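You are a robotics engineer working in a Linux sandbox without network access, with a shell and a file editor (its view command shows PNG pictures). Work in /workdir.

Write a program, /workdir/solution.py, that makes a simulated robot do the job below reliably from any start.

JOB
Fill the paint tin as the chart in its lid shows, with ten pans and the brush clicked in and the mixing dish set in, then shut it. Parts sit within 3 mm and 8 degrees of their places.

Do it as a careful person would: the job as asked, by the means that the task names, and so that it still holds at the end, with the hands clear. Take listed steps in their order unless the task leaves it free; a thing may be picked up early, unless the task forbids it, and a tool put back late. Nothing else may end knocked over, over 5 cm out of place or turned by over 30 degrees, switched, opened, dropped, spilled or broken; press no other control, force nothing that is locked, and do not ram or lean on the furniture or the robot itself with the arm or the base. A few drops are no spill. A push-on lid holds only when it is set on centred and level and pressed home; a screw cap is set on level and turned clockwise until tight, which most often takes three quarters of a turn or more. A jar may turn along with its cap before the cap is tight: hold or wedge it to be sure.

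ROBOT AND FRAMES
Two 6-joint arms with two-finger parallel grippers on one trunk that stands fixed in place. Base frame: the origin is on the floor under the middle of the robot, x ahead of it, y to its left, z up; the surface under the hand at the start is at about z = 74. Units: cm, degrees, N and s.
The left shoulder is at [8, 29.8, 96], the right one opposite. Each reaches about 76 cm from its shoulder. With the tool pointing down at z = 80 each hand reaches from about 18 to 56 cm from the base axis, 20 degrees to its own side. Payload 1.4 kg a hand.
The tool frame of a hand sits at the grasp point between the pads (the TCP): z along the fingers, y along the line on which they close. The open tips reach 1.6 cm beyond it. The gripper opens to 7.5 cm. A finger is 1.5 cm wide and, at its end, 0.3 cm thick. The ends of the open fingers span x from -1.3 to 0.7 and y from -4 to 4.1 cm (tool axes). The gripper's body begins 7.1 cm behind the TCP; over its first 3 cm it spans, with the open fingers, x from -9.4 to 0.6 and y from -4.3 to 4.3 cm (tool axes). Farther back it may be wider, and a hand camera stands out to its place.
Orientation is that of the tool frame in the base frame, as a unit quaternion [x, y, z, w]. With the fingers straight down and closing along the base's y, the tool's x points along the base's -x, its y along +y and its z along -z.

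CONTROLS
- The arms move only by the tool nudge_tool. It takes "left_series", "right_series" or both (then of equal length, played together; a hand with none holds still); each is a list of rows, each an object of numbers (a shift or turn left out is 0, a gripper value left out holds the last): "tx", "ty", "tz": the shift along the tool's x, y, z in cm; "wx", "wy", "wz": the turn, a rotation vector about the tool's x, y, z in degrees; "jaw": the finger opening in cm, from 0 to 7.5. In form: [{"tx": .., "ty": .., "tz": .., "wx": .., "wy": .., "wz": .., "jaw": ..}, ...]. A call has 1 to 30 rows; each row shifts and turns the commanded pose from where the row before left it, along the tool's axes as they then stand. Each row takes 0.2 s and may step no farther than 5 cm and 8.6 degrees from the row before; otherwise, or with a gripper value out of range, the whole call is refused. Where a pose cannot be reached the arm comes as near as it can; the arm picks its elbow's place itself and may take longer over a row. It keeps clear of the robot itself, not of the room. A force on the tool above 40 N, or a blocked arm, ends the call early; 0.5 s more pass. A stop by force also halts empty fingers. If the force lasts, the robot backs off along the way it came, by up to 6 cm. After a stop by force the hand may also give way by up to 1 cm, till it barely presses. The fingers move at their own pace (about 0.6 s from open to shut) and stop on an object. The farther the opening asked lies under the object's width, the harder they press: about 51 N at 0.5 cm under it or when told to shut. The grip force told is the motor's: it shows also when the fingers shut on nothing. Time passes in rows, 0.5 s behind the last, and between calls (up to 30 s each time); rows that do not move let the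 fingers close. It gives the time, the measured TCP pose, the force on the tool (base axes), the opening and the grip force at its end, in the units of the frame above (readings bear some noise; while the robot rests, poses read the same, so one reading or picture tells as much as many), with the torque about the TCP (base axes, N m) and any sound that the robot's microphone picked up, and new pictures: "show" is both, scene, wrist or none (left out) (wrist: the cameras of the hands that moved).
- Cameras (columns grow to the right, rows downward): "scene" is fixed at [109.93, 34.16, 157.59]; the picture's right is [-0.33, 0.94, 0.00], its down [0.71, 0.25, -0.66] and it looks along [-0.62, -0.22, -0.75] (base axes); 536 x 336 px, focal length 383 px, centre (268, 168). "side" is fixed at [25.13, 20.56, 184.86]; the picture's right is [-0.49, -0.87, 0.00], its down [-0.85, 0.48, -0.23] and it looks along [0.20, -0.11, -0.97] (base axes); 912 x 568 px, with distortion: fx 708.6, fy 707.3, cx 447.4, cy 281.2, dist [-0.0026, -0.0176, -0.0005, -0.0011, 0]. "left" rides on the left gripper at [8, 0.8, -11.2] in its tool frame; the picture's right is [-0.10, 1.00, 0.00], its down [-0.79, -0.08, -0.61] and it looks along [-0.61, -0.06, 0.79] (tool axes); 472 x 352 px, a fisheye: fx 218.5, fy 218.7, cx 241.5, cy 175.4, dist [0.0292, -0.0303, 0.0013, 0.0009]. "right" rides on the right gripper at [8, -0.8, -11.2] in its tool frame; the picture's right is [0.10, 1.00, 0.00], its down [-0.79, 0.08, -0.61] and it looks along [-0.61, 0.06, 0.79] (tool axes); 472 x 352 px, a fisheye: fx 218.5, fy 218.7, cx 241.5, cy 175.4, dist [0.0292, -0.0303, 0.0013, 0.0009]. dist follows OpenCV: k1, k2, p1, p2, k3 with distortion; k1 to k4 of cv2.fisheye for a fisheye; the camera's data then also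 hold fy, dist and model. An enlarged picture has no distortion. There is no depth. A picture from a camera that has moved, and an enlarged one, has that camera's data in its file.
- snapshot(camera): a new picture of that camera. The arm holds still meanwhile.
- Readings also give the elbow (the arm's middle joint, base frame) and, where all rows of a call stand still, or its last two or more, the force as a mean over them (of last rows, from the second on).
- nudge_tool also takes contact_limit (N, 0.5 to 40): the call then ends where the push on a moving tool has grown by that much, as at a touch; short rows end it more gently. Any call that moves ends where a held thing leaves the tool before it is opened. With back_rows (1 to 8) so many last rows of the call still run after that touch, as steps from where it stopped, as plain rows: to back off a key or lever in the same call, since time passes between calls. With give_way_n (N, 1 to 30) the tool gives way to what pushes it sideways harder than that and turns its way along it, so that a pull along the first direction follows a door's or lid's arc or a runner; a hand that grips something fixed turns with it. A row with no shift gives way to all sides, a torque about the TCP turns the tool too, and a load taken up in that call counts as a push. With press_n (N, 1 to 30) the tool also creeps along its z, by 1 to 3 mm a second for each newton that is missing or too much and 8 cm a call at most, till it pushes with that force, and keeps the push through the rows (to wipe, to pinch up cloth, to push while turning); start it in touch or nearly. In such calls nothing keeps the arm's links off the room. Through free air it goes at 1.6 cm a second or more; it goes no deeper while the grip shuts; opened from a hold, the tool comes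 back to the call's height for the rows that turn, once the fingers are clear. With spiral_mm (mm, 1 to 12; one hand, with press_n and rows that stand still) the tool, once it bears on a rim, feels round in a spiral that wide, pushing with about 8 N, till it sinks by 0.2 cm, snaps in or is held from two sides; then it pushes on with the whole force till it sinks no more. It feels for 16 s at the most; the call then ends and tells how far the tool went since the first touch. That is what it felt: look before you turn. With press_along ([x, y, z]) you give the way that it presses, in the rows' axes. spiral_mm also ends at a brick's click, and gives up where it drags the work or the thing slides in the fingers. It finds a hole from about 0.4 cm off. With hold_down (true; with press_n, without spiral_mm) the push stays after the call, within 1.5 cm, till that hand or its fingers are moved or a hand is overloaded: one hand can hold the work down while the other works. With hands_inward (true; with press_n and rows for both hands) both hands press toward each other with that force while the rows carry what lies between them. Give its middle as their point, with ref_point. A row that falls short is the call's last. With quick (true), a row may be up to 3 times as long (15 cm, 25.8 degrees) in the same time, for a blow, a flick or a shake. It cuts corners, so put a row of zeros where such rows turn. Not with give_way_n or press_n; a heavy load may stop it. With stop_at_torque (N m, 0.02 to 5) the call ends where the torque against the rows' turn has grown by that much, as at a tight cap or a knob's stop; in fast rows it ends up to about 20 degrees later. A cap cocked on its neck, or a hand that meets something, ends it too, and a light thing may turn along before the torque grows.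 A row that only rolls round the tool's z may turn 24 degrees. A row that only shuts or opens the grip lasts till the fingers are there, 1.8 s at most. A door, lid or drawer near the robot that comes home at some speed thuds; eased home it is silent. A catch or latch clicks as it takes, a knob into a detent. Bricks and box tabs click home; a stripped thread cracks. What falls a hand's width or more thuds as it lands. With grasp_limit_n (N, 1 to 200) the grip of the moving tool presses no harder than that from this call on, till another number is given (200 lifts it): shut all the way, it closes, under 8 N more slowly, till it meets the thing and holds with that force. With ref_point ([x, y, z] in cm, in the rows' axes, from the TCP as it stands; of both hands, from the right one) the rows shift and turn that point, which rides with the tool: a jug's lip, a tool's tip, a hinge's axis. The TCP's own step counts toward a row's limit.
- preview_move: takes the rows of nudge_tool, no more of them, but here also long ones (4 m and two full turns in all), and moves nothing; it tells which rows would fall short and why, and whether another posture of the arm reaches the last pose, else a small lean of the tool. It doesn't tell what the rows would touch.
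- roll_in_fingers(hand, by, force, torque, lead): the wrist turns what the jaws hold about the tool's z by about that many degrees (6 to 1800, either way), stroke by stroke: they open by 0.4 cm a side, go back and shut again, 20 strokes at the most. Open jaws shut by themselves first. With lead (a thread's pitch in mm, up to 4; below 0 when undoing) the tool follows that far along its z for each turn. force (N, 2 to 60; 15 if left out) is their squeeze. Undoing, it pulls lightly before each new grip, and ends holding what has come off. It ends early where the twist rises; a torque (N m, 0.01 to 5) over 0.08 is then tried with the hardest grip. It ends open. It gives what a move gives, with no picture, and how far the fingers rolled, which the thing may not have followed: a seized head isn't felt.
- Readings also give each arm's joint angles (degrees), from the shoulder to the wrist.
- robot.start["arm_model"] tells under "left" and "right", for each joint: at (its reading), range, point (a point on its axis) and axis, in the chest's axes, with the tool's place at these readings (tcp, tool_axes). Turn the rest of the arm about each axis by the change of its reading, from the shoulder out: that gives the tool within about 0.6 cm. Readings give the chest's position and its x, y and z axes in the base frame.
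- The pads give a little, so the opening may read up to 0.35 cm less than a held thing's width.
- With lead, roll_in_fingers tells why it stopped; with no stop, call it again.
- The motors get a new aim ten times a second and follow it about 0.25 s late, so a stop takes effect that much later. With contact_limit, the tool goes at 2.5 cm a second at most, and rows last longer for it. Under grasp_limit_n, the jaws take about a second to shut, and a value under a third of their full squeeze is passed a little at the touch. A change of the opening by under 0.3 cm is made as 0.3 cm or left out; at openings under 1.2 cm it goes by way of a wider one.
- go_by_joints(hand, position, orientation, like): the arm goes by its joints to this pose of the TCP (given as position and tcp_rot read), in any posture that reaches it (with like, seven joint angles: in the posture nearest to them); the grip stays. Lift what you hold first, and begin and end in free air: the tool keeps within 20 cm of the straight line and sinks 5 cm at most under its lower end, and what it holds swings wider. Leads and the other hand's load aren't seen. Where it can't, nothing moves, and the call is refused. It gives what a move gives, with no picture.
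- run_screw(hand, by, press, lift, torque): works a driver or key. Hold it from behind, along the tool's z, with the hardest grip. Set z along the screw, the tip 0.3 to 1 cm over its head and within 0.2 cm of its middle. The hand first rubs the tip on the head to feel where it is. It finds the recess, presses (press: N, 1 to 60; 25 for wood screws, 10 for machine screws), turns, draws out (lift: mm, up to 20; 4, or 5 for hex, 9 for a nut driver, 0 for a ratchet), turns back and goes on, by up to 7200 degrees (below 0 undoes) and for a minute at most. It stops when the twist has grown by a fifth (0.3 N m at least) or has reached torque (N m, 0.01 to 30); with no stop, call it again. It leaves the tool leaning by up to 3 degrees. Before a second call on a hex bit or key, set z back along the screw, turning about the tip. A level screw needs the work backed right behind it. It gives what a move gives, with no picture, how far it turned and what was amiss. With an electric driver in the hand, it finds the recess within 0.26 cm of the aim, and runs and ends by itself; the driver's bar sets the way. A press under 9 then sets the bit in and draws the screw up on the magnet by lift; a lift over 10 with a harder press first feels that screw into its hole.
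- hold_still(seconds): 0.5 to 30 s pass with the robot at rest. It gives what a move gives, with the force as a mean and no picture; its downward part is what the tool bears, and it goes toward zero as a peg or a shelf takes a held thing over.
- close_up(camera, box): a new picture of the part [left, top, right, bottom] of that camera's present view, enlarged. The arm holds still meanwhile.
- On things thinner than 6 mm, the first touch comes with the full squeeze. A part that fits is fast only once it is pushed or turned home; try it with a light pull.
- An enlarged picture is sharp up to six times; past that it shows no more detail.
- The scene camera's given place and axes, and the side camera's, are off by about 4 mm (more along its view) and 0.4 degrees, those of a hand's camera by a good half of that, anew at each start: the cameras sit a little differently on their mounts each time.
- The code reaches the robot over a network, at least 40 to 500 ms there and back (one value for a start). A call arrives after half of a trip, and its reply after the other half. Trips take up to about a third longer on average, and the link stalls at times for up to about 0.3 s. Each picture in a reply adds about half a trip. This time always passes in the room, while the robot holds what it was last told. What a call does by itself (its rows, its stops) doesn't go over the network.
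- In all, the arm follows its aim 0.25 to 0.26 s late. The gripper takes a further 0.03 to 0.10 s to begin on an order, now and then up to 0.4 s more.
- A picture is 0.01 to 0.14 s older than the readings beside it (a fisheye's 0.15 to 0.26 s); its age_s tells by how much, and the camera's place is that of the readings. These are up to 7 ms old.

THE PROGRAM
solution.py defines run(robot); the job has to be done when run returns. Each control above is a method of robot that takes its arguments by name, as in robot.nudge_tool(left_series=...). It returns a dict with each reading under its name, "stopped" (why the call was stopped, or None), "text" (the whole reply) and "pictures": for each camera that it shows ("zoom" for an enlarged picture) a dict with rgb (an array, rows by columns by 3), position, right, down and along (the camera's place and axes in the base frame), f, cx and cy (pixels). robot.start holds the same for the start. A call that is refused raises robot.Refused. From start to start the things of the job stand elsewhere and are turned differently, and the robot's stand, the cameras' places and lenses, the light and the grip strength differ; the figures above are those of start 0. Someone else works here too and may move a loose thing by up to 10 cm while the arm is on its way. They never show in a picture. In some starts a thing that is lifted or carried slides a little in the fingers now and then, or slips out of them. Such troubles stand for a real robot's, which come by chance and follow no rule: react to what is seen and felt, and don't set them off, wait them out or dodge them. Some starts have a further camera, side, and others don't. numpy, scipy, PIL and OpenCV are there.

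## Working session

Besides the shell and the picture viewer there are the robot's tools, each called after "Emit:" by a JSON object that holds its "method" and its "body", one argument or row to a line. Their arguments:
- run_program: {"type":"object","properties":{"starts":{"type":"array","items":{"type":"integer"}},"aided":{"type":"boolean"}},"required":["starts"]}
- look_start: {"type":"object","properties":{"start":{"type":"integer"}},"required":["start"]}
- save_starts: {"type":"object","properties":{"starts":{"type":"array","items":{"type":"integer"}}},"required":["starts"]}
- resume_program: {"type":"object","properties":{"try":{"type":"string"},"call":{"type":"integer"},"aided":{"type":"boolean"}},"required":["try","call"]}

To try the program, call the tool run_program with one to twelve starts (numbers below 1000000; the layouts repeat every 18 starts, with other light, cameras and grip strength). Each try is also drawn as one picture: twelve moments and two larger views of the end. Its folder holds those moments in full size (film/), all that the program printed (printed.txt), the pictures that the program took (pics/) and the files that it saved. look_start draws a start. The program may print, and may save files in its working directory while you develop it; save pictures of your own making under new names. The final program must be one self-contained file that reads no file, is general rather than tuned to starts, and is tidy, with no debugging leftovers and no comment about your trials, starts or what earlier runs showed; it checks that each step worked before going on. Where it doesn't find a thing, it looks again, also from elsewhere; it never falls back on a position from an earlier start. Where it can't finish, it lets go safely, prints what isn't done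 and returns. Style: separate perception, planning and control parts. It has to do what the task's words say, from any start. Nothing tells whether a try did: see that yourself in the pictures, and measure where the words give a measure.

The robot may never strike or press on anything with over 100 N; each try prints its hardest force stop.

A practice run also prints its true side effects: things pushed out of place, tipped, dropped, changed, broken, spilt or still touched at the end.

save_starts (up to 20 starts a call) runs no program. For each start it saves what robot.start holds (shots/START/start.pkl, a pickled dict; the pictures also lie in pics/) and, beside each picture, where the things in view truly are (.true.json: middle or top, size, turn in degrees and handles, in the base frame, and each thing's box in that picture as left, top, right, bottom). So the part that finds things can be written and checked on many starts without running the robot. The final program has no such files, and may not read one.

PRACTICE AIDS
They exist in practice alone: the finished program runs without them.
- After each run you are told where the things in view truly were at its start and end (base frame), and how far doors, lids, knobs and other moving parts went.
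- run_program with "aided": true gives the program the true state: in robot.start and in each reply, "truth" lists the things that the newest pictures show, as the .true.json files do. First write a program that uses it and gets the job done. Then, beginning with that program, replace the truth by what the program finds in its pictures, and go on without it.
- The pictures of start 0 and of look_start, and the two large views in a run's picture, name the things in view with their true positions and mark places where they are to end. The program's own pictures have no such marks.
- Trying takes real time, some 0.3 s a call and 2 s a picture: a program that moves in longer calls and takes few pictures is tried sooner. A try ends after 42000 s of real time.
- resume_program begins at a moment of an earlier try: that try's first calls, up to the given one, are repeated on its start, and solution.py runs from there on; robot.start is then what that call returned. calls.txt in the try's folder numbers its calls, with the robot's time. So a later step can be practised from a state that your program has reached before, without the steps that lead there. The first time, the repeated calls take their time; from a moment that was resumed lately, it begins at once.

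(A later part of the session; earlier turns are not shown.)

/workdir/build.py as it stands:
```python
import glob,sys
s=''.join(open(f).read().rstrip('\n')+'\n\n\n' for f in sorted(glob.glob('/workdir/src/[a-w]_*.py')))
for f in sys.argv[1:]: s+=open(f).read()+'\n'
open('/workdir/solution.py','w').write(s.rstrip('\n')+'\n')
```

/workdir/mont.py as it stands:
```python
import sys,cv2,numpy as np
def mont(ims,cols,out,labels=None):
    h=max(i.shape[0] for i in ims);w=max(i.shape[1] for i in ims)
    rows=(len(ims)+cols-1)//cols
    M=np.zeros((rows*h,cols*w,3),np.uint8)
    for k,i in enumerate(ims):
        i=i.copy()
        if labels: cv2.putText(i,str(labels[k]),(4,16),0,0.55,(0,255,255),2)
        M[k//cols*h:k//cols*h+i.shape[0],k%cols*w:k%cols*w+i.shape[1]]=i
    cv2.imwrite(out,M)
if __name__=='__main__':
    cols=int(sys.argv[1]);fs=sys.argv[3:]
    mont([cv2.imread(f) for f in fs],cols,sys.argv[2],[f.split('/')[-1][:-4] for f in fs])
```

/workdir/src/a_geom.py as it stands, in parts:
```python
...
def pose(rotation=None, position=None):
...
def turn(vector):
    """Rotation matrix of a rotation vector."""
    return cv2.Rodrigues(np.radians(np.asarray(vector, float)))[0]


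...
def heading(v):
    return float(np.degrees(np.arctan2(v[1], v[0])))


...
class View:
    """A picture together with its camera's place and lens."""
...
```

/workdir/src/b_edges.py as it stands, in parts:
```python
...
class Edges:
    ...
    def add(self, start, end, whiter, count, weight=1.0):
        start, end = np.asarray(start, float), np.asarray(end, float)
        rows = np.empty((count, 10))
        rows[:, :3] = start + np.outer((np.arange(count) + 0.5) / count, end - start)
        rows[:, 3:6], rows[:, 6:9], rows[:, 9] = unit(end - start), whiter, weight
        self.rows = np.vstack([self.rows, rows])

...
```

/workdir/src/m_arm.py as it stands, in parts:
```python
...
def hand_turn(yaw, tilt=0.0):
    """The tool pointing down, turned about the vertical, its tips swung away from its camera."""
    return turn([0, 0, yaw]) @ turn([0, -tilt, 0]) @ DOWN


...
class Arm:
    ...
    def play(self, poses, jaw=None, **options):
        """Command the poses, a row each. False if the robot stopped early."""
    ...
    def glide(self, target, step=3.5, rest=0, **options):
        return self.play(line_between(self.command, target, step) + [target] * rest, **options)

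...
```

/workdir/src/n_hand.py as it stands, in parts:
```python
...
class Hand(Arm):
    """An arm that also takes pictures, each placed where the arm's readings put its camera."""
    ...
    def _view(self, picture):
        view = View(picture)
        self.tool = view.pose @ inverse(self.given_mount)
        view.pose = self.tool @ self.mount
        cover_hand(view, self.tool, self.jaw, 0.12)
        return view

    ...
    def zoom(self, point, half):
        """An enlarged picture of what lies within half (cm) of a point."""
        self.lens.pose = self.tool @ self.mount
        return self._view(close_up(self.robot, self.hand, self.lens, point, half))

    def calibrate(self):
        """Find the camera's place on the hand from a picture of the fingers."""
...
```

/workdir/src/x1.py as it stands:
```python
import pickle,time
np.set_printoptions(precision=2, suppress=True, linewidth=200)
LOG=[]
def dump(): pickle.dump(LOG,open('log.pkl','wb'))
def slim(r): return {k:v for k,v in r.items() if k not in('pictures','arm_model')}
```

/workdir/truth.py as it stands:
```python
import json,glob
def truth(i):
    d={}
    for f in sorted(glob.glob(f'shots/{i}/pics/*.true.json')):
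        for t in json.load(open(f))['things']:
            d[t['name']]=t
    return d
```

View /workdir/v/m.png

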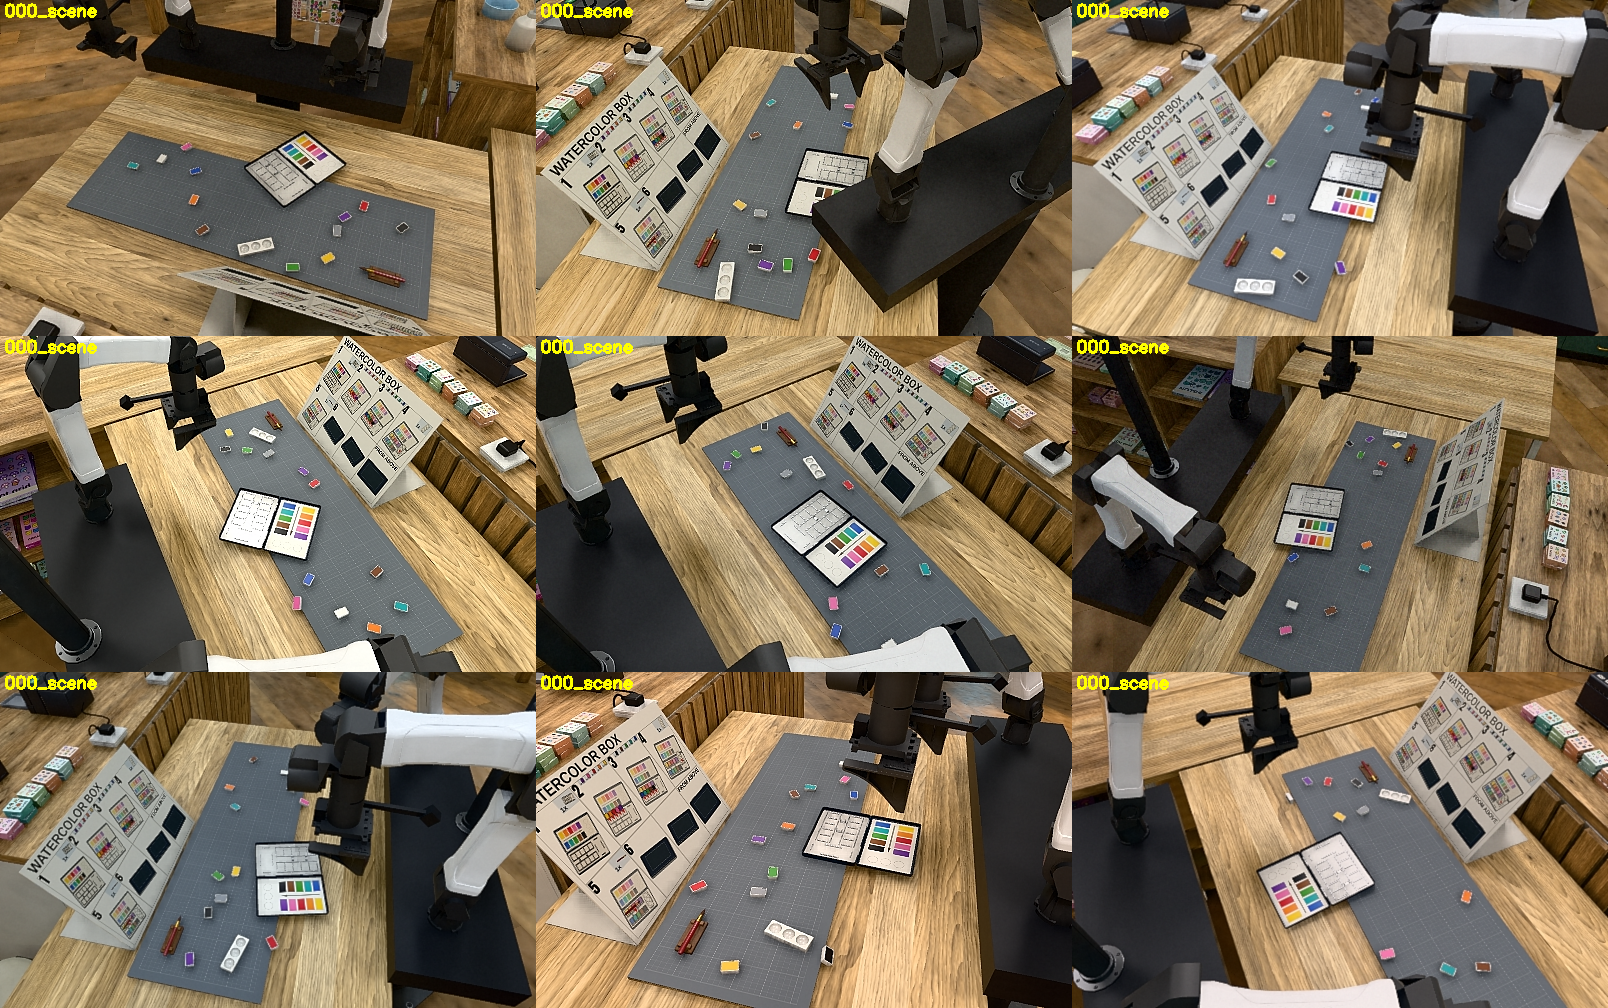

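View /workdir/v/m2.png

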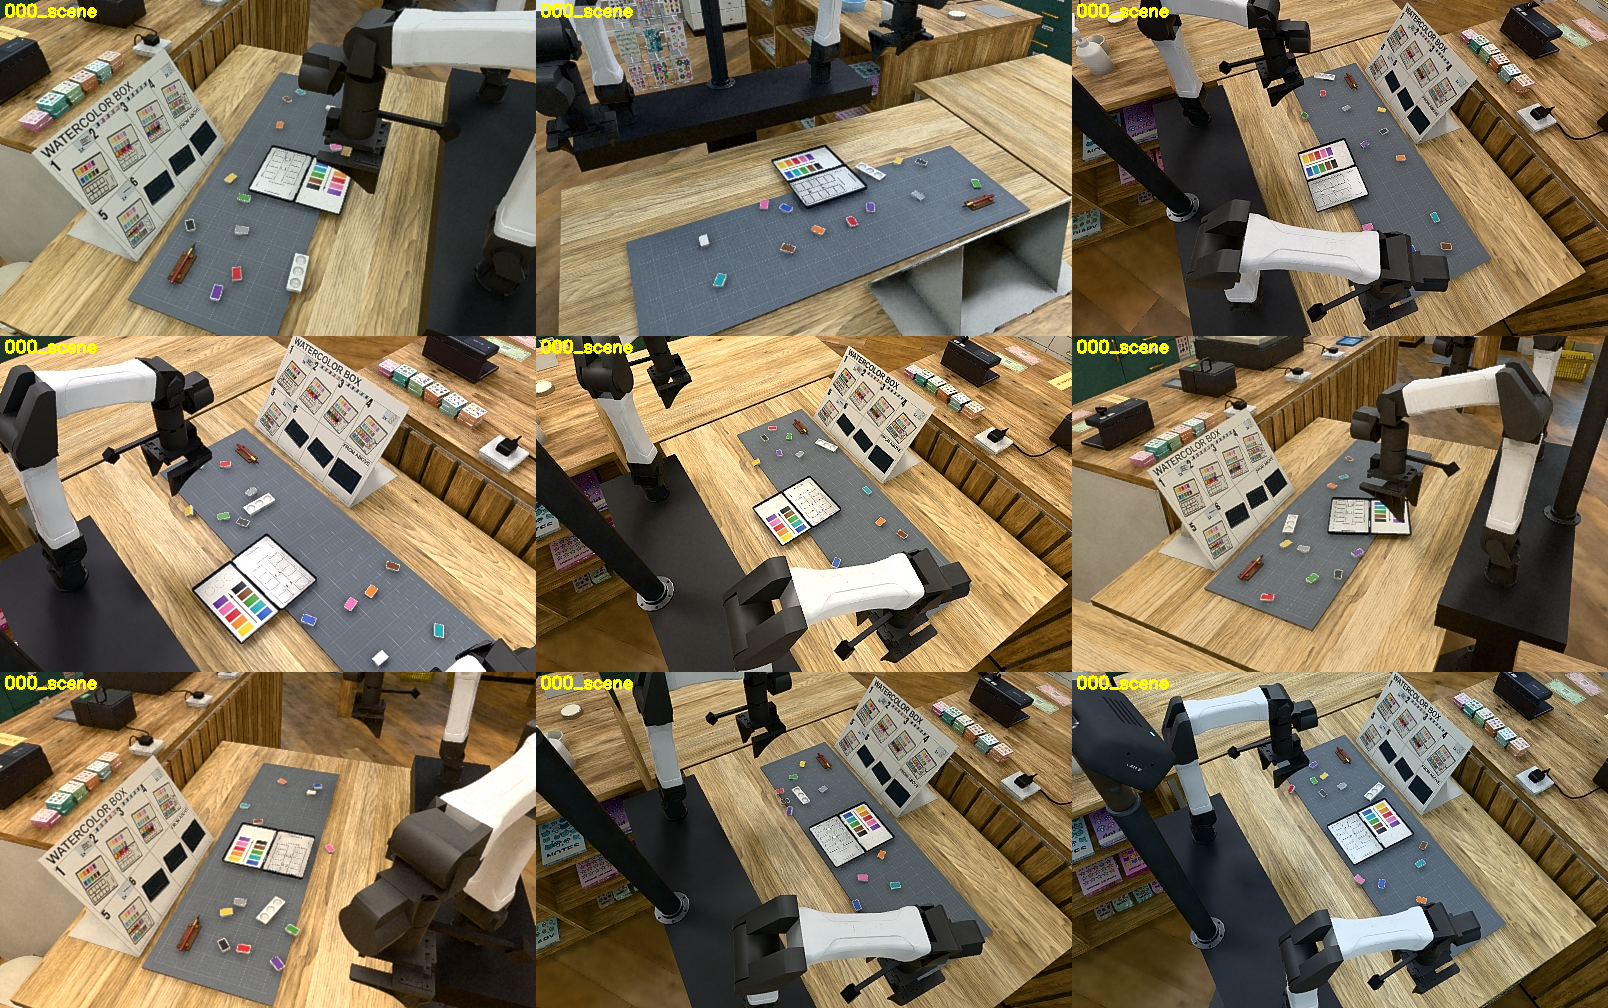

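```bash
cd /workdir && python3 mont.py 4 v/m.png runs/004_start0/pics/{047,053,059,065,071,077}_zoom.png runs/004_start0/pics/{064,076}_left.png; python3 - <<'E'
from truth import truth
import numpy as np
for i in range(18):
    d=truth(i)
    f=lambda k:(d[k]['centre'],d[k]['yaw'],d[k].get('tilt')) if k in d else None
    print(i,'tin',f('paint tin'),'dish',f('mixing dish'),'brush',f('pocket brush'),'rest',f('brush rest'),'mat',f('grey work mat'))
E
```

```text
0 tin ([43.9, 14.4, 75.4], 58.0, 0) dish ([66.7, 15.8, 75.3], 33.0, 0) brush ([64.2, 45.2, 75.8], -90.0, 0) rest None mat None
1 tin ([31.2, 26.7, 75.4], 45.0, 0) dish ([15.8, 64.7, 75.3], 59.0, 0) brush ([25.2, 64.5, 75.8], -46.0, 0) rest None mat ([43.9, 33.6, 74.4], -46.0, 0)
2 tin ([44.2, 6.5, 75.4], 2.0, 0) dish ([56.0, 47.8, 75.3], -77.0, 0) brush ([64.2, 40.2, 75.8], -90.0, 0) rest None mat None
3 tin ([41.1, 19.2, 75.4], -133.0, 0) dish ([57.8, 46.3, 75.3], -148.0, 0) brush ([64.2, 50.2, 75.8], -90.0, 0) rest None mat None
4 tin ([51.7, 12.9, 75.4], -170.0, 0) dish ([62.6, 27.9, 75.3], -6.0, 0) brush ([63.1, 42.1, 75.8], -90.0, 0) rest ([63.1, 42.9, 75.4], -90.0, 0) mat None
5 tin ([39.6, 10.4, 75.4], -171.0, 0) dish ([56.0, 48.1, 75.3], 96.0, 0) brush ([63.7, 39.8, 75.8], -91.0, 0) rest ([63.7, 40.6, 75.4], -91.0, 0) mat None
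6 tin ([41.7, 12.4, 75.4], 14.0, 0) dish ([48.9, 41.6, 75.3], 166.0, 0) brush ([64.2, 40.2, 75.8], -90.0, 0) rest None mat ([56.0, 5.0, 74.4], -90.0, 0)
7 tin ([44.6, 6.8, 75.4], 87.0, 0) dish ([47.6, 36.9, 75.3], 76.0, 0) brush ([64.2, 40.2, 75.8], -90.0, 0) rest None mat None
8 tin ([47.2, 9.3, 75.6], 94.0, 5) dish ([71.5, 24.3, 75.3], 48.0, 0) brush ([69.2, 35.2, 75.8], -90.0, 0) rest None mat None
9 tin ([52.9, 8.9, 75.4], 91.0, 0) dish ([39.7, 35.2, 75.3], 6.0, 0) brush ([62.7, 41.8, 75.8], -89.0, 0) rest None mat None
10 tin ([43.0, 14.1, 75.6], 91.0, 4) dish ([42.7, 27.3, 75.3], 112.0, 0) brush ([64.2, 45.2, 75.8], -90.0, 0) rest None mat None
11 tin ([39.3, -6.7, 75.3], -5.0, 4) dish ([55.2, 42.6, 75.3], -125.0, 0) brush ([64.2, 35.2, 75.8], -90.0, 0) rest None mat None
12 tin ([44.2, 9.9, 75.4], 94.0, 0) dish ([54.0, 27.9, 75.3], -92.0, 0) brush ([62.9, 44.7, 75.8], -89.0, 0) rest None mat None
13 tin ([47.7, 9.2, 75.4], 93.0, 0) dish ([66.7, 27.6, 75.3], 25.0, 0) brush ([64.0, 40.9, 75.8], -91.0, 0) rest None mat None
14 tin ([50.7, 9.1, 75.4], 112.0, 0) dish ([64.3, 20.3, 75.3], 19.0, 0) brush ([63.8, 40.4, 75.8], -91.0, 0) rest None mat None
15 tin ([48.5, 7.0, 75.4], -90.0, 0) dish ([47.9, 28.5, 75.3], -20.0, 0) brush ([64.2, 40.2, 75.8], -90.0, 0) rest None mat None
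16 tin ([48.5, 2.0, 75.4], -90.0, 0) dish ([47.5, 24.7, 75.3], 3.0, 0) brush ([64.2, 35.2, 75.8], -90.0, 0) rest ([64.2, 36.0, 75.4], -90.0, 0) mat None
17 tin ([48.5, 12.0, 75.4], -90.0, 0) dish ([64.7, 25.2, 75.3], -72.0, 0) brush ([64.2, 45.2, 75.8], -90.0, 0) rest None mat ([56.0, 10.0, 74.4], -90.0, 0)
```

View /workdir/v/m.png

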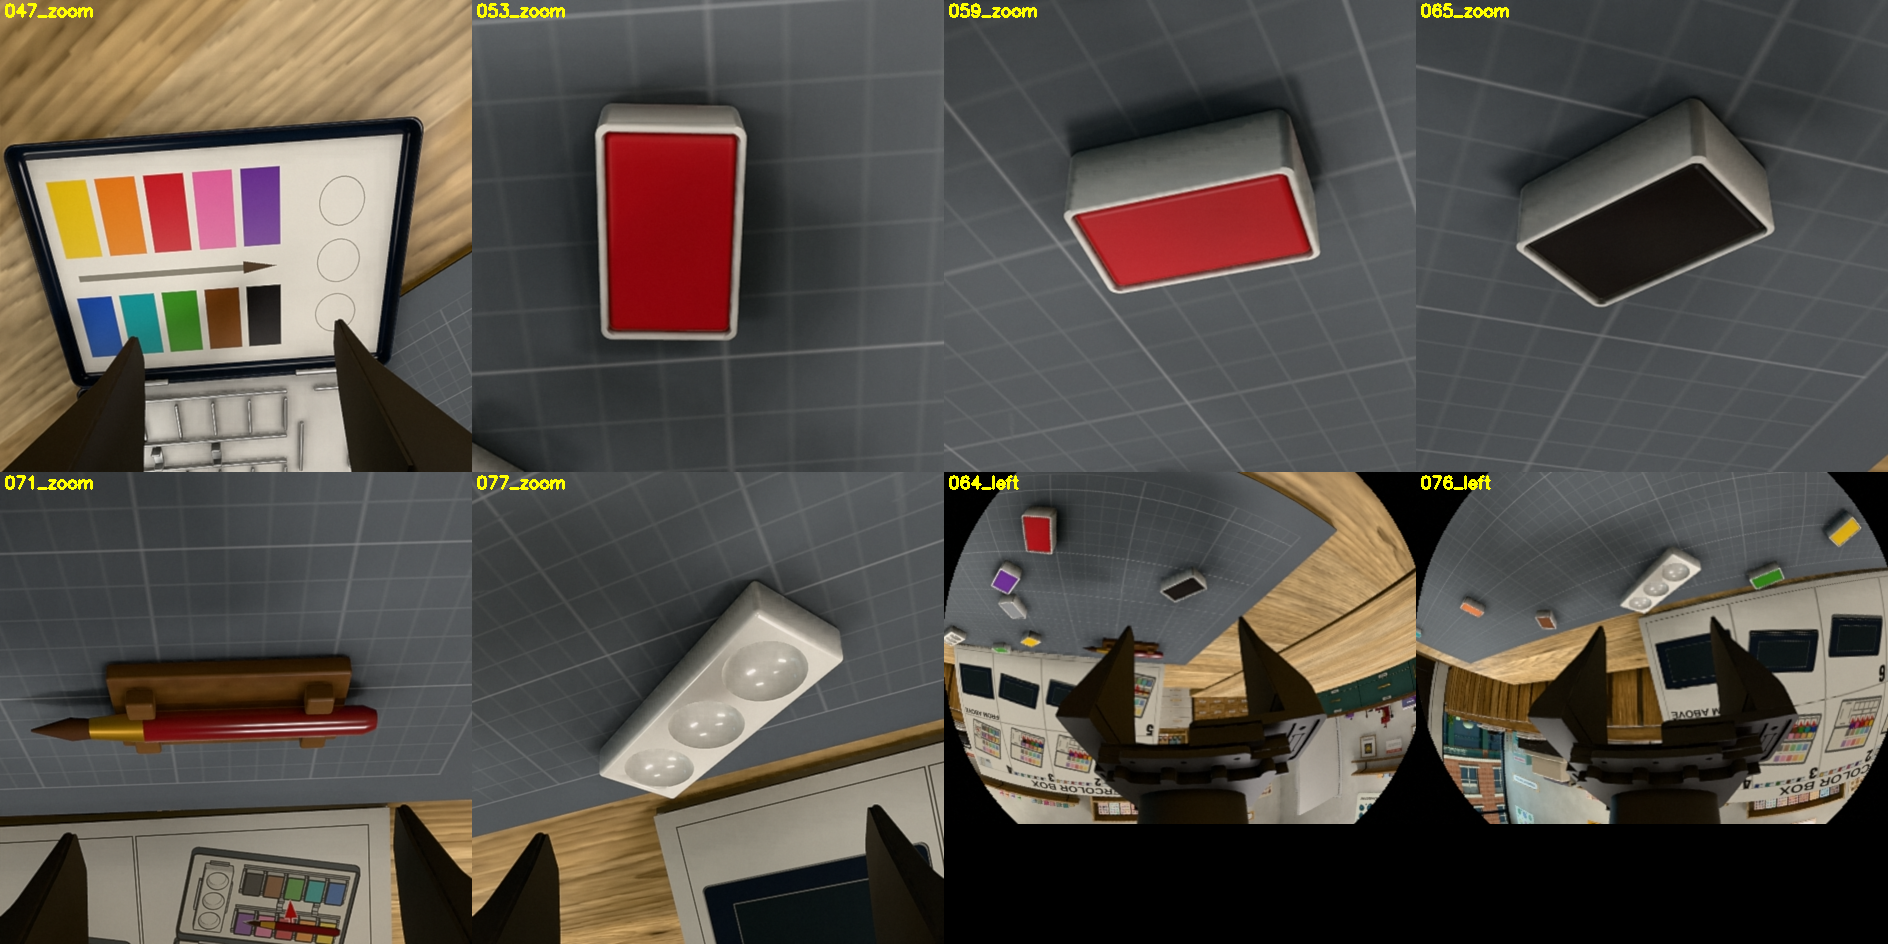

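```bash
cd /workdir && df -h . | tail -1 && cat >> src/x1.py <<'E'
def keep(tag,v,**k):
    d={a:b for a,b in v.__dict__.items() if a not in('rgb','whiteness','cover')}
    LOG.append(dict(tag=tag,view=d,png=cv2.imencode('.png',v.rgb)[1],cover=cv2.imencode('.png',v.cover)[1],**k))
E
cat >> dev.py <<'E'
def unkeep(l):
    rgb=cv2.imdecode(l['png'],1)
    v=View(dict(rgb=rgb,right=[1,0,0],down=[0,1,0],along=[0,0,1],position=[0,0,0],f=1,cx=0,cy=0)); v.__dict__.update(l['view']); v.cover=cv2.imdecode(l['cover'],0); return v
def runlog(n): return pickle.load(open(glob.glob(f'/workdir/runs/{n:03d}_*')[0]+'/log.pkl','rb'))
E
cat > e.py <<'E'
def run(robot):
    tr={}
    for t in robot.start['truth']: tr[t['name']]=t
    H={h:Hand(robot,h) for h in('left','right')}
    done=set()
    for h,azs in(('left',(15,-30,60)),('right',(30,-10))):
        a=H[h]; home=a.command.copy()
        for az in azs:
            p=a.kin.shoulder*[1,1,0]+turn([0,0,az])@[42,0,98]
            a.glide(pose(hand_turn(az,0),p),jaw=7.5,rest=1)
            if az==azs[0]: a.calibrate(); a.play([a.command]*3,jaw=7.5)
            a.play([a.command],show='wrist')
            for t in a.reply['truth']: tr[t['name']]=t
            v=a._view(a.reply['pictures'][h]); keep('survey',v,hand=h,az=az,tool=a.tool)
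            for k,t in tr.items():
                if k in done or 'lid' in k or 'mat' in k or 'rest' in k: continue
                c=np.array(t['centre']); z=heading(c-a.kin.shoulder)
                if min(azs,key=lambda q:abs(q-z))==az and (c[1]>3)==(h=='left'):
                    keep('zoom',a.zoom(c,15 if 'tin' in k.split() else 7),name=k,hand=h); done.add(k)
        a.glide(home)
    LOG.append(dict(tag='truth',truth=tr)); dump()
E
python3 build.py src/x1.py e.py
```

```text
/dev/vda        252G  1.7G   80G   2% /
```

Emit:
{"method": "run_program", "body": {
  "starts": [18,19,20,21,22,23,24,25,26],
  "aided": true
}}

```text
start 18: the program ran to its end; ended at 34 s after 33 calls; force stops 0; side effects: none; picture: runs/011_start18/film.png
truly, at the start (base frame, cm): paint tin middle [43.9, 14.4, 75.4], turned 58.0 degrees; mixing dish middle [66.7, 15.8, 75.3], turned 32.0 degrees; yellow paint pan middle [64.1, 32.8, 75.3], turned -132.0 degrees; orange paint pan middle [58.9, -4.4, 75.3], turned -87.0 degrees; red paint pan middle [46.6, 38.3, 75.3], turned 85.0 degrees; pink paint pan middle [42.0, -15.2, 75.3], turned -122.0 degrees; purple paint pan middle [51.5, 34.2, 75.3], turned 49.0 degrees; blue paint pan middle [49.7, -8.4, 75.3], turned 43.0 degrees; teal paint pan middle [53.6, -26.2, 75.3], turned 0.0 degrees; green paint pan middle [69.0, 25.7, 75.3], turned -161.0 degrees; brown paint pan middle [66.6, 1.7, 75.3], turned -122.0 degrees; black paint pan middle [50.1, 48.4, 75.3], turned 54.0 degrees; pocket brush middle [64.2, 45.2, 75.8], turned -90.0 degrees; paint tin lid middle [33.9, 20.7, 75.4], turned to 180.0 degrees (shut 0.0, open 180.0); white paint pan middle [48.6, -19.8, 75.3], turned -91.0 degrees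; grey paint pan middle [56.1, 33.3, 75.3], turned -80.0 degrees
truly, at the end (base frame, cm): paint tin middle [43.9, 14.4, 75.4], turned 58.0 degrees; mixing dish middle [66.7, 15.8, 75.3], turned 32.0 degrees; yellow paint pan middle [64.1, 32.8, 75.3], turned -132.0 degrees; orange paint pan middle [58.9, -4.4, 75.3], turned -87.0 degrees; red paint pan middle [46.6, 38.3, 75.3], turned 85.0 degrees; pink paint pan middle [42.0, -15.2, 75.3], turned -122.0 degrees; purple paint pan middle [51.5, 34.2, 75.3], turned 49.0 degrees; blue paint pan middle [49.7, -8.4, 75.3], turned 43.0 degrees; teal paint pan middle [53.6, -26.2, 75.3], turned 0.0 degrees; green paint pan middle [69.0, 25.7, 75.3], turned -161.0 degrees; brown paint pan middle [66.6, 1.7, 75.3], turned -122.0 degrees; black paint pan middle [50.1, 48.4, 75.3], turned 54.0 degrees; pocket brush middle [64.2, 45.2, 75.8], turned -90.0 degrees; paint tin lid middle [33.9, 20.7, 75.4], turned to 180.0 degrees (shut 0.0, open 180.0); white paint pan middle [48.6, -19.8, 75.3], turned -91.0 degrees; grey paint pan middle [56.1, 33.3, 75.3], turned -80.0 degrees
truly, parts that move: paint tin lid turns from 0 (shut) to 180 (open) degrees: 180 at the start, 180 to 180 on the way, 180 at the end
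finger 0.8461538461538461 55 [-0.34 -0.23 -0.01  0.    0.   -0.  ] [  7.91   0.78 -11.18] [  8.25   1.01 -11.17]
finger 0.9090909090909091 60 [ 0.04 -0.04 -0.21 -0.   -0.    0.  ] [  7.91  -0.84 -11.3 ] [  7.87  -0.79 -11.1 ]

start 19: the program ran to its end; ended at 35 s after 34 calls; force stops 0; side effects: none; picture: runs/011_start19/film.png
truly, at the start (base frame, cm): paint tin middle [31.2, 26.7, 75.4], turned 45.0 degrees; mixing dish middle [15.8, 64.7, 75.3], turned 59.0 degrees; yellow paint pan middle [32.7, 53.4, 75.3], turned 112.0 degrees; orange paint pan middle [52.2, 25.1, 75.3], turned 36.0 degrees; red paint pan middle [11.3, 45.8, 75.3], turned -145.0 degrees; pink paint pan middle [51.5, 6.3, 75.3], turned 147.0 degrees; purple paint pan middle [14.6, 55.9, 75.3], turned 131.0 degrees; blue paint pan middle [44.2, 12.3, 75.3], turned 122.0 degrees; teal paint pan middle [66.6, 26.4, 75.3], turned 21.0 degrees; green paint pan middle [12.2, 51.9, 75.3], turned -122.0 degrees; brown paint pan middle [54.6, 38.2, 75.3], turned -179.0 degrees; black paint pan middle [19.6, 55.9, 75.3], turned 144.0 degrees; pocket brush middle [25.2, 64.5, 75.8], turned -46.0 degrees; brush rest middle [24.6, 65.1, 75.4], turned -46.0 degrees; grey paint pan middle [27.7, 50.3, 75.3], turned -35.0 degrees; paint tin lid middle [22.9, 35.0, 75.4], turned to 180.0 degrees (shut 0.0, open 180.0)
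truly, at the end (base frame, cm): paint tin middle [31.2, 26.7, 75.4], turned 45.0 degrees; mixing dish middle [15.8, 64.7, 75.3], turned 59.0 degrees; yellow paint pan middle [32.7, 53.4, 75.3], turned 112.0 degrees; orange paint pan middle [52.2, 25.1, 75.3], turned 36.0 degrees; red paint pan middle [11.3, 45.8, 75.3], turned -145.0 degrees; pink paint pan middle [51.5, 6.3, 75.3], turned 147.0 degrees; purple paint pan middle [14.6, 55.9, 75.3], turned 131.0 degrees; blue paint pan middle [44.2, 12.3, 75.3], turned 122.0 degrees; teal paint pan middle [66.6, 26.4, 75.3], turned 21.0 degrees; green paint pan middle [12.2, 51.9, 75.3], turned -122.0 degrees; brown paint pan middle [54.6, 38.2, 75.3], turned -179.0 degrees; black paint pan middle [19.6, 55.9, 75.3], turned 144.0 degrees; pocket brush middle [25.2, 64.5, 75.8], turned -46.0 degrees; brush rest middle [24.6, 65.1, 75.4], turned -46.0 degrees; grey paint pan middle [27.7, 50.3, 75.3], turned -35.0 degrees; paint tin lid middle [22.9, 35.0, 75.4], turned to 180.0 degrees (shut 0.0, open 180.0)
truly, parts that move: paint tin lid turns from 0 (shut) to 180 (open) degrees: 180 at the start, 180 to 180 on the way, 180 at the end
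finger 0.7727272727272727 51 [-0.09  0.12  0.01 -0.   -0.    0.  ] [  7.96   0.77 -11.19] [  8.05   0.65 -11.2 ]
finger 0.8307692307692308 54 [-0.21 -0.08 -0.18  0.   -0.   -0.  ] [  8.06  -0.75 -11.33] [  8.27  -0.67 -11.15]

start 20: the program ran to its end; ended at 32 s after 33 calls; force stops 0; side effects: none; picture: runs/011_start20/film.png
truly, at the start (base frame, cm): paint tin middle [44.2, 6.5, 75.4], turned 2.0 degrees; mixing dish middle [56.0, 47.8, 75.3], turned -77.0 degrees; yellow paint pan middle [54.5, 38.7, 75.3], turned 72.0 degrees; orange paint pan middle [60.4, -17.0, 75.3], turned -104.0 degrees; red paint pan middle [62.7, 24.0, 75.3], turned 17.0 degrees; pink paint pan middle [35.4, -10.7, 74.5], turned 15.0 degrees; purple paint pan middle [39.6, 38.0, 74.9], turned -145.0 degrees; blue paint pan middle [46.2, -30.2, 75.3], turned 160.0 degrees; teal paint pan middle [57.3, -9.6, 75.3], turned -15.0 degrees; green paint pan middle [68.7, 11.0, 75.3], turned -16.0 degrees; brown paint pan middle [53.5, -34.0, 75.3], turned 166.0 degrees; black paint pan middle [47.3, 42.9, 75.3], turned -113.0 degrees; pocket brush middle [64.2, 40.2, 75.8], turned -90.0 degrees; paint tin lid middle [43.8, 18.3, 75.4], turned to 180.0 degrees (shut 0.0, open 180.0); white paint pan middle [48.6, -24.8, 75.3], turned -91.0 degrees; grey paint pan middle [56.1, 28.3, 75.3], turned -80.0 degrees
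truly, at the end (base frame, cm): paint tin middle [44.2, 6.5, 75.4], turned 2.0 degrees; mixing dish middle [56.0, 47.8, 75.3], turned -77.0 degrees; yellow paint pan middle [54.5, 38.7, 75.3], turned 72.0 degrees; orange paint pan middle [60.4, -17.0, 75.3], turned -104.0 degrees; red paint pan middle [62.7, 24.0, 75.3], turned 17.0 degrees; pink paint pan middle [35.4, -10.7, 74.5], turned 15.0 degrees; purple paint pan middle [39.6, 38.0, 74.9], turned -145.0 degrees; blue paint pan middle [46.2, -30.2, 75.3], turned 160.0 degrees; teal paint pan middle [57.3, -9.6, 75.3], turned -15.0 degrees; green paint pan middle [68.7, 11.0, 75.3], turned -16.0 degrees; brown paint pan middle [53.5, -34.0, 75.3], turned 166.0 degrees; black paint pan middle [47.3, 42.9, 75.3], turned -113.0 degrees; pocket brush middle [64.2, 40.2, 75.8], turned -90.0 degrees; paint tin lid middle [43.8, 18.3, 75.4], turned to 180.0 degrees (shut 0.0, open 180.0); white paint pan middle [48.6, -24.8, 75.3], turned -91.0 degrees; grey paint pan middle [56.1, 28.3, 75.3], turned -80.0 degrees
truly, parts that move: paint tin lid turns from 0 (shut) to 180 (open) degrees: 180 at the start, 180 to 180 on the way, 180 at the end
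finger 0.7575757575757576 50 [-0.3  -0.12  0.18  0.    0.   -0.  ] [  7.99   0.79 -11.15] [  8.29   0.91 -11.32]
finger 0.8787878787878788 58 [ 0.18 -0.    0.31 -0.    0.    0.  ] [  8.03  -0.8  -11.31] [  7.85  -0.8  -11.62]

start 21: the program ran to its end; ended at 33 s after 33 calls; force stops 0; side effects: none; picture: runs/011_start21/film.png
truly, at the start (base frame, cm): paint tin middle [41.1, 19.2, 75.4], turned -133.0 degrees; mixing dish middle [57.8, 46.3, 75.3], turned -148.0 degrees; yellow paint pan middle [48.9, 52.1, 75.3], turned -2.0 degrees; orange paint pan middle [53.2, -21.2, 75.3], turned -132.0 degrees; red paint pan middle [62.5, 21.8, 75.3], turned -78.0 degrees; pink paint pan middle [40.7, -8.1, 75.2], turned 141.0 degrees; purple paint pan middle [62.0, 27.3, 75.3], turned -163.0 degrees; blue paint pan middle [46.0, -4.0, 75.3], turned 126.0 degrees; teal paint pan middle [61.8, -19.7, 75.3], turned -134.0 degrees; green paint pan middle [50.8, 42.5, 75.3], turned 55.0 degrees; brown paint pan middle [62.0, -9.6, 75.3], turned 105.0 degrees; black paint pan middle [45.0, 45.8, 75.3], turned 76.0 degrees; pocket brush middle [64.2, 50.2, 75.8], turned -90.0 degrees; white paint pan middle [48.6, -14.8, 75.3], turned -91.0 degrees
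truly, at the end (base frame, cm): paint tin middle [41.1, 19.2, 75.4], turned -133.0 degrees; mixing dish middle [57.8, 46.3, 75.3], turned -148.0 degrees; yellow paint pan middle [48.9, 52.1, 75.3], turned -2.0 degrees; orange paint pan middle [53.2, -21.2, 75.3], turned -132.0 degrees; red paint pan middle [62.5, 21.8, 75.3], turned -78.0 degrees; pink paint pan middle [40.7, -8.1, 75.2], turned 141.0 degrees; purple paint pan middle [62.0, 27.3, 75.3], turned -163.0 degrees; blue paint pan middle [46.0, -4.0, 75.3], turned 126.0 degrees; teal paint pan middle [61.8, -19.7, 75.3], turned -134.0 degrees; green paint pan middle [50.8, 42.5, 75.3], turned 55.0 degrees; brown paint pan middle [62.0, -9.6, 75.3], turned 105.0 degrees; black paint pan middle [45.0, 45.8, 75.3], turned 76.0 degrees; pocket brush middle [64.2, 50.2, 75.8], turned -90.0 degrees; white paint pan middle [48.6, -14.8, 75.3], turned -91.0 degrees
truly, parts that move: paint tin lid turns from 0 (shut) to 180 (open) degrees: 180 at the start, 180 to 180 on the way, 180 at the end
finger 0.8636363636363636 57 [ 0.2  -0.04 -0.32  0.   -0.   -0.  ] [  7.92   0.76 -11.16] [  7.72   0.8  -10.84]
finger 0.8787878787878788 58 [ 0.38 -0.03 -0.32 -0.    0.    0.  ] [  7.9   -0.89 -11.31] [  7.52  -0.86 -10.98]

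start 22: the program ran to its end; ended at 32 s after 33 calls; force stops 0; side effects: none; picture: runs/011_start22/film.png
truly, at the start (base frame, cm): paint tin middle [51.7, 12.9, 75.4], turned -170.0 degrees; mixing dish middle [62.6, 27.9, 75.3], turned -6.0 degrees; yellow paint pan middle [52.7, 42.9, 75.3], turned -101.0 degrees; orange paint pan middle [55.9, -31.4, 75.3], turned -120.0 degrees; red paint pan middle [66.7, 17.4, 75.3], turned 180.0 degrees; pink paint pan middle [43.0, -8.6, 75.3], turned -30.0 degrees; purple paint pan middle [42.7, 41.7, 75.3], turned 143.0 degrees; blue paint pan middle [39.7, -14.1, 75.3], turned -53.0 degrees; teal paint pan middle [66.0, -13.3, 75.3], turned 157.0 degrees; green paint pan middle [46.9, 44.3, 75.3], turned 10.0 degrees; brown paint pan middle [57.3, -8.0, 75.3], turned -87.0 degrees; black paint pan middle [59.7, 50.1, 75.3], turned -30.0 degrees; pocket brush middle [63.1, 42.1, 75.8], turned -90.0 degrees; white paint pan middle [47.1, -22.8, 75.3], turned -92.0 degrees; grey paint pan middle [54.9, 30.2, 75.3], turned -80.0 degrees
truly, at the end (base frame, cm): paint tin middle [51.7, 12.9, 75.4], turned -170.0 degrees; mixing dish middle [62.6, 27.9, 75.3], turned -6.0 degrees; yellow paint pan middle [52.7, 42.9, 75.3], turned -101.0 degrees; orange paint pan middle [55.9, -31.4, 75.3], turned -120.0 degrees; red paint pan middle [66.7, 17.4, 75.3], turned 180.0 degrees; pink paint pan middle [43.0, -8.6, 75.3], turned -30.0 degrees; purple paint pan middle [42.7, 41.7, 75.3], turned 143.0 degrees; blue paint pan middle [39.7, -14.1, 75.3], turned -53.0 degrees; teal paint pan middle [66.0, -13.3, 75.3], turned 157.0 degrees; green paint pan middle [46.9, 44.3, 75.3], turned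 10.0 degrees; brown paint pan middle [57.3, -8.0, 75.3], turned -87.0 degrees; black paint pan middle [59.7, 50.1, 75.3], turned -30.0 degrees; pocket brush middle [63.1, 42.1, 75.8], turned -90.0 degrees; white paint pan middle [47.1, -22.8, 75.3], turned -92.0 degrees; grey paint pan middle [54.9, 30.2, 75.3], turned -80.0 degrees
truly, parts that move: paint tin lid turns from 0 (shut) to 180 (open) degrees: 180 at the start, 180 to 180 on the way, 180 at the end
finger 0.9090909090909091 60 [ 0.05  0.13 -0.15 -0.   -0.    0.  ] [  7.94   0.79 -11.14] [  7.89   0.66 -10.98]
finger 0.8461538461538461 55 [ 0.06 -0.1  -0.29 -0.   -0.   -0.  ] [  7.85  -0.79 -11.3 ] [  7.79  -0.69 -11.01]

start 23: the program ran to its end; ended at 33 s after 33 calls; force stops 0; side effects: none; picture: runs/011_start23/film.png
truly, at the start (base frame, cm): paint tin middle [39.6, 10.4, 75.4], turned -171.0 degrees; mixing dish middle [56.0, 48.1, 75.3], turned 96.0 degrees; yellow paint pan middle [58.2, 42.7, 75.3], turned 145.0 degrees; orange paint pan middle [60.0, -0.2, 75.3], turned 130.0 degrees; red paint pan middle [55.8, 32.6, 75.3], turned -98.0 degrees; pink paint pan middle [47.7, -31.9, 75.3], turned 121.0 degrees; purple paint pan middle [48.4, 42.5, 75.3], turned -23.0 degrees; blue paint pan middle [41.2, -11.1, 75.3], turned 148.0 degrees; teal paint pan middle [61.7, -7.8, 75.3], turned -93.0 degrees; green paint pan middle [47.6, 34.2, 75.3], turned -1.0 degrees; brown paint pan middle [56.9, -23.1, 75.3], turned -47.0 degrees; black paint pan middle [42.2, 38.3, 75.3], turned 57.0 degrees; pocket brush middle [63.7, 39.8, 75.8], turned -91.0 degrees; white paint pan middle [46.5, -24.7, 75.3], turned -93.0 degrees; grey paint pan middle [55.3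, 28.1, 75.3], turned -81.0 degrees; paint tin lid middle [41.5, -1.2, 75.4], turned to 180.0 degrees (shut 0.0, open 180.0)
truly, at the end (base frame, cm): paint tin middle [39.6, 10.4, 75.4], turned -171.0 degrees; mixing dish middle [56.0, 48.1, 75.3], turned 96.0 degrees; yellow paint pan middle [58.2, 42.7, 75.3], turned 145.0 degrees; orange paint pan middle [60.0, -0.2, 75.3], turned 130.0 degrees; red paint pan middle [55.8, 32.6, 75.3], turned -98.0 degrees; pink paint pan middle [47.7, -31.9, 75.3], turned 121.0 degrees; purple paint pan middle [48.4, 42.5, 75.3], turned -23.0 degrees; blue paint pan middle [41.2, -11.1, 75.3], turned 148.0 degrees; teal paint pan middle [61.7, -7.8, 75.3], turned -93.0 degrees; green paint pan middle [47.6, 34.2, 75.3], turned -1.0 degrees; brown paint pan middle [56.9, -23.1, 75.3], turned -47.0 degrees; black paint pan middle [42.2, 38.3, 75.3], turned 57.0 degrees; pocket brush middle [63.7, 39.8, 75.8], turned -91.0 degrees; white paint pan middle [46.5, -24.7, 75.3], turned -93.0 degrees; grey paint pan middle [55.3, 28.1, 75.3], turned -81.0 degrees; paint tin lid middle [41.5, -1.2, 75.4], turned to 180.0 degrees (shut 0.0, open 180.0)
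truly, parts that move: paint tin lid turns from 0 (shut) to 180 (open) degrees: 180 at the start, 180 to 180 on the way, 180 at the end
finger 0.8484848484848485 56 [ 0.16  0.06 -0.14  0.    0.   -0.  ] [  7.98   0.83 -11.15] [  7.81   0.77 -11.  ]
finger 0.8307692307692308 54 [ 0.09  0.31 -0.54 -0.   -0.    0.  ] [  7.95  -0.67 -11.34] [  7.86  -0.99 -10.8 ]

start 24: the program ran to its end; ended at 43 s after 33 calls; force stops 0; side effects: none; picture: runs/011_start24/film.png
truly, at the start (base frame, cm): paint tin middle [41.7, 12.4, 75.4], turned 14.0 degrees; mixing dish middle [48.9, 41.6, 75.3], turned 166.0 degrees; yellow paint pan middle [54.5, 19.4, 75.3], turned 2.0 degrees; orange paint pan middle [65.3, -13.6, 75.3], turned 83.0 degrees; red paint pan middle [41.2, 37.5, 75.3], turned -143.0 degrees; pink paint pan middle [40.3, -11.6, 75.0], turned 88.0 degrees; purple paint pan middle [58.5, 45.0, 75.3], turned 22.0 degrees; blue paint pan middle [45.1, -16.8, 75.3], turned 72.0 degrees; teal paint pan middle [61.0, -4.9, 75.3], turned -119.0 degrees; green paint pan middle [58.8, 21.8, 75.3], turned 62.0 degrees; brown paint pan middle [61.0, -30.0, 75.3], turned -21.0 degrees; black paint pan middle [58.0, 32.9, 75.3], turned -164.0 degrees; pocket brush middle [64.2, 40.2, 75.8], turned -90.0 degrees; paint tin lid middle [38.9, 23.9, 75.4], turned to 180.0 degrees (shut 0.0, open 180.0); grey paint pan middle [56.1, 28.3, 75.3], turned -80.0 degrees; white paint pan middle [48.6, -24.8, 75.3], turned -91.0 degrees
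truly, at the end (base frame, cm): paint tin middle [41.7, 12.4, 75.4], turned 14.0 degrees; mixing dish middle [48.9, 41.6, 75.3], turned 166.0 degrees; yellow paint pan middle [54.5, 19.4, 75.3], turned 2.0 degrees; orange paint pan middle [65.3, -13.6, 75.3], turned 83.0 degrees; red paint pan middle [41.2, 37.5, 75.3], turned -143.0 degrees; pink paint pan middle [40.3, -11.6, 75.0], turned 88.0 degrees; purple paint pan middle [58.5, 45.0, 75.3], turned 22.0 degrees; blue paint pan middle [45.1, -16.8, 75.3], turned 72.0 degrees; teal paint pan middle [61.0, -4.9, 75.3], turned -119.0 degrees; green paint pan middle [58.8, 21.8, 75.3], turned 62.0 degrees; brown paint pan middle [61.0, -30.0, 75.3], turned -21.0 degrees; black paint pan middle [58.0, 32.9, 75.3], turned -164.0 degrees; pocket brush middle [64.2, 40.2, 75.8], turned -90.0 degrees; paint tin lid middle [38.9, 23.9, 75.4], turned to 180.0 degrees (shut 0.0, open 180.0); grey paint pan middle [56.1, 28.3, 75.3], turned -80.0 degrees; white paint pan middle [48.6, -24.8, 75.3], turned -91.0 degrees
truly, parts that move: paint tin lid turns from 0 (shut) to 180 (open) degrees: 180 at the start, 180 to 180 on the way, 180 at the end
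finger 0.8181818181818182 54 [-0.08 -0.1  -0.15 -0.   -0.    0.  ] [  7.91   0.77 -11.15] [  7.99   0.87 -11.  ]
finger 0.8636363636363636 57 [ 0.09 -0.26 -0.2  -0.   -0.    0.  ] [  7.8   -0.81 -11.35] [  7.71  -0.55 -11.15]

start 25: the program ran to its end; ended at 41 s after 33 calls; force stops 0; side effects: none; picture: runs/011_start25/film.png
truly, at the start (base frame, cm): paint tin middle [44.6, 6.8, 75.4], turned 87.0 degrees; mixing dish middle [47.6, 36.9, 75.3], turned 76.0 degrees; yellow paint pan middle [55.2, 45.5, 75.3], turned 109.0 degrees; orange paint pan middle [56.2, 6.8, 75.3], turned 87.0 degrees; red paint pan middle [68.0, 29.8, 75.3], turned 138.0 degrees; pink paint pan middle [47.1, -16.5, 75.3], turned 165.0 degrees; purple paint pan middle [61.2, 13.1, 75.3], turned -87.0 degrees; blue paint pan middle [43.6, -9.8, 75.3], turned -171.0 degrees; teal paint pan middle [55.1, -10.5, 75.3], turned -89.0 degrees; green paint pan middle [55.0, 22.4, 75.3], turned -167.0 degrees; brown paint pan middle [58.3, -6.4, 75.3], turned 35.0 degrees; black paint pan middle [40.2, 39.1, 74.9], turned 6.0 degrees; pocket brush middle [64.2, 40.2, 75.8], turned -90.0 degrees; grey paint pan middle [56.1, 28.3, 75.3], turned -80.0 degrees; paint tin lid middle [32.8, 7.4, 75.4], turned to 180.0 degrees (shut 0.0, open 180.0); white paint pan middle [48.6, -24.8, 75.3], turned -91.0 degrees
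truly, at the end (base frame, cm): paint tin middle [44.6, 6.8, 75.4], turned 87.0 degrees; mixing dish middle [47.6, 36.9, 75.3], turned 76.0 degrees; yellow paint pan middle [55.2, 45.5, 75.3], turned 109.0 degrees; orange paint pan middle [56.2, 6.8, 75.3], turned 87.0 degrees; red paint pan middle [68.0, 29.8, 75.3], turned 138.0 degrees; pink paint pan middle [47.1, -16.5, 75.3], turned 165.0 degrees; purple paint pan middle [61.2, 13.1, 75.3], turned -87.0 degrees; blue paint pan middle [43.6, -9.8, 75.3], turned -171.0 degrees; teal paint pan middle [55.1, -10.5, 75.3], turned -89.0 degrees; green paint pan middle [55.0, 22.4, 75.3], turned -167.0 degrees; brown paint pan middle [58.3, -6.4, 75.3], turned 35.0 degrees; black paint pan middle [40.2, 39.1, 74.9], turned 6.0 degrees; pocket brush middle [64.2, 40.2, 75.8], turned -90.0 degrees; paint tin lid middle [32.8, 7.4, 75.4], turned to 180.0 degrees (shut 0.0, open 180.0); grey paint pan middle [56.1, 28.3, 75.3], turned -80.0 degrees; white paint pan middle [48.6, -24.8, 75.3], turned -91.0 degrees
truly, parts that move: paint tin lid turns from 0 (shut) to 180 (open) degrees: 180 at the start, 180 to 180 on the way, 180 at the end
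finger 0.7878787878787878 52 [ 0.41 -0.25  0.1   0.    0.   -0.  ] [  7.99   0.76 -11.16] [  7.58   1.01 -11.25]
finger 0.803030303030303 53 [-0.19 -0.12 -0.05 -0.    0.    0.  ] [  8.03  -0.78 -11.33] [  8.22  -0.66 -11.28]

start 26: the program ran to its end; ended at 40 s after 33 calls; force stops 0; side effects: none; picture: runs/011_start26/film.png
truly, at the start (base frame, cm): paint tin middle [47.2, 9.3, 75.6], turned 94.0 degrees; mixing dish middle [71.5, 24.3, 75.3], turned 48.0 degrees; yellow paint pan middle [54.5, 23.8, 75.3], turned 27.0 degrees; orange paint pan middle [71.5, -10.5, 75.3], turned 134.0 degrees; red paint pan middle [56.8, 37.0, 75.3], turned 145.0 degrees; pink paint pan middle [48.1, -15.5, 75.3], turned 79.0 degrees; purple paint pan middle [51.6, 39.5, 75.3], turned 9.0 degrees; blue paint pan middle [49.4, -25.8, 75.3], turned 110.0 degrees; teal paint pan middle [58.1, -23.7, 75.3], turned -142.0 degrees; green paint pan middle [44.8, 35.9, 74.9], turned 164.0 degrees; brown paint pan middle [65.1, -26.2, 75.3], turned -118.0 degrees; black paint pan middle [64.1, 33.3, 75.3], turned -163.0 degrees; pocket brush middle [69.2, 35.2, 75.8], turned -90.0 degrees; white paint pan middle [53.6, -29.8, 75.3], turned -91.0 degrees; paint tin lid middle [35.5, 8.5, 74.7], turned to 178.7 degrees (shut 0.0, open 180.0); grey paint pan middle [61.1, 23.3, 75.3], turned -80.0 degrees
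truly, at the end (base frame, cm): paint tin middle [47.2, 9.3, 75.6], turned 94.0 degrees; mixing dish middle [71.5, 24.3, 75.3], turned 48.0 degrees; yellow paint pan middle [54.5, 23.8, 75.3], turned 27.0 degrees; orange paint pan middle [71.5, -10.5, 75.3], turned 134.0 degrees; red paint pan middle [56.8, 37.0, 75.3], turned 145.0 degrees; pink paint pan middle [48.1, -15.5, 75.3], turned 79.0 degrees; purple paint pan middle [51.6, 39.5, 75.3], turned 9.0 degrees; blue paint pan middle [49.4, -25.8, 75.3], turned 110.0 degrees; teal paint pan middle [58.1, -23.7, 75.3], turned -142.0 degrees; green paint pan middle [44.8, 35.9, 74.9], turned 164.0 degrees; brown paint pan middle [65.1, -26.2, 75.3], turned -118.0 degrees; black paint pan middle [64.1, 33.3, 75.3], turned -163.0 degrees; pocket brush middle [69.2, 35.2, 75.8], turned -90.0 degrees; paint tin lid middle [35.5, 8.5, 74.7], turned to 178.7 degrees (shut 0.0, open 180.0); white paint pan middle [53.6, -29.8, 75.3], turned -91.0 degrees; grey paint pan middle [61.1, 23.3, 75.3], turned -80.0 degrees
truly, parts that move: paint tin lid turns from 0 (shut) to 180 (open) degrees: 178.7 at the start, 178.7 to 178.7 on the way, 178.7 at the end
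finger 0.8769230769230769 57 [-0.68  0.17  0.24  0.   -0.   -0.  ] [  8.02   0.75 -11.16] [  8.7    0.58 -11.39]
finger 0.8939393939393939 59 [ 0.29 -0.31 -0.29  0.    0.   -0.  ] [  8.    -0.84 -11.33] [  7.71  -0.53 -11.04]
```

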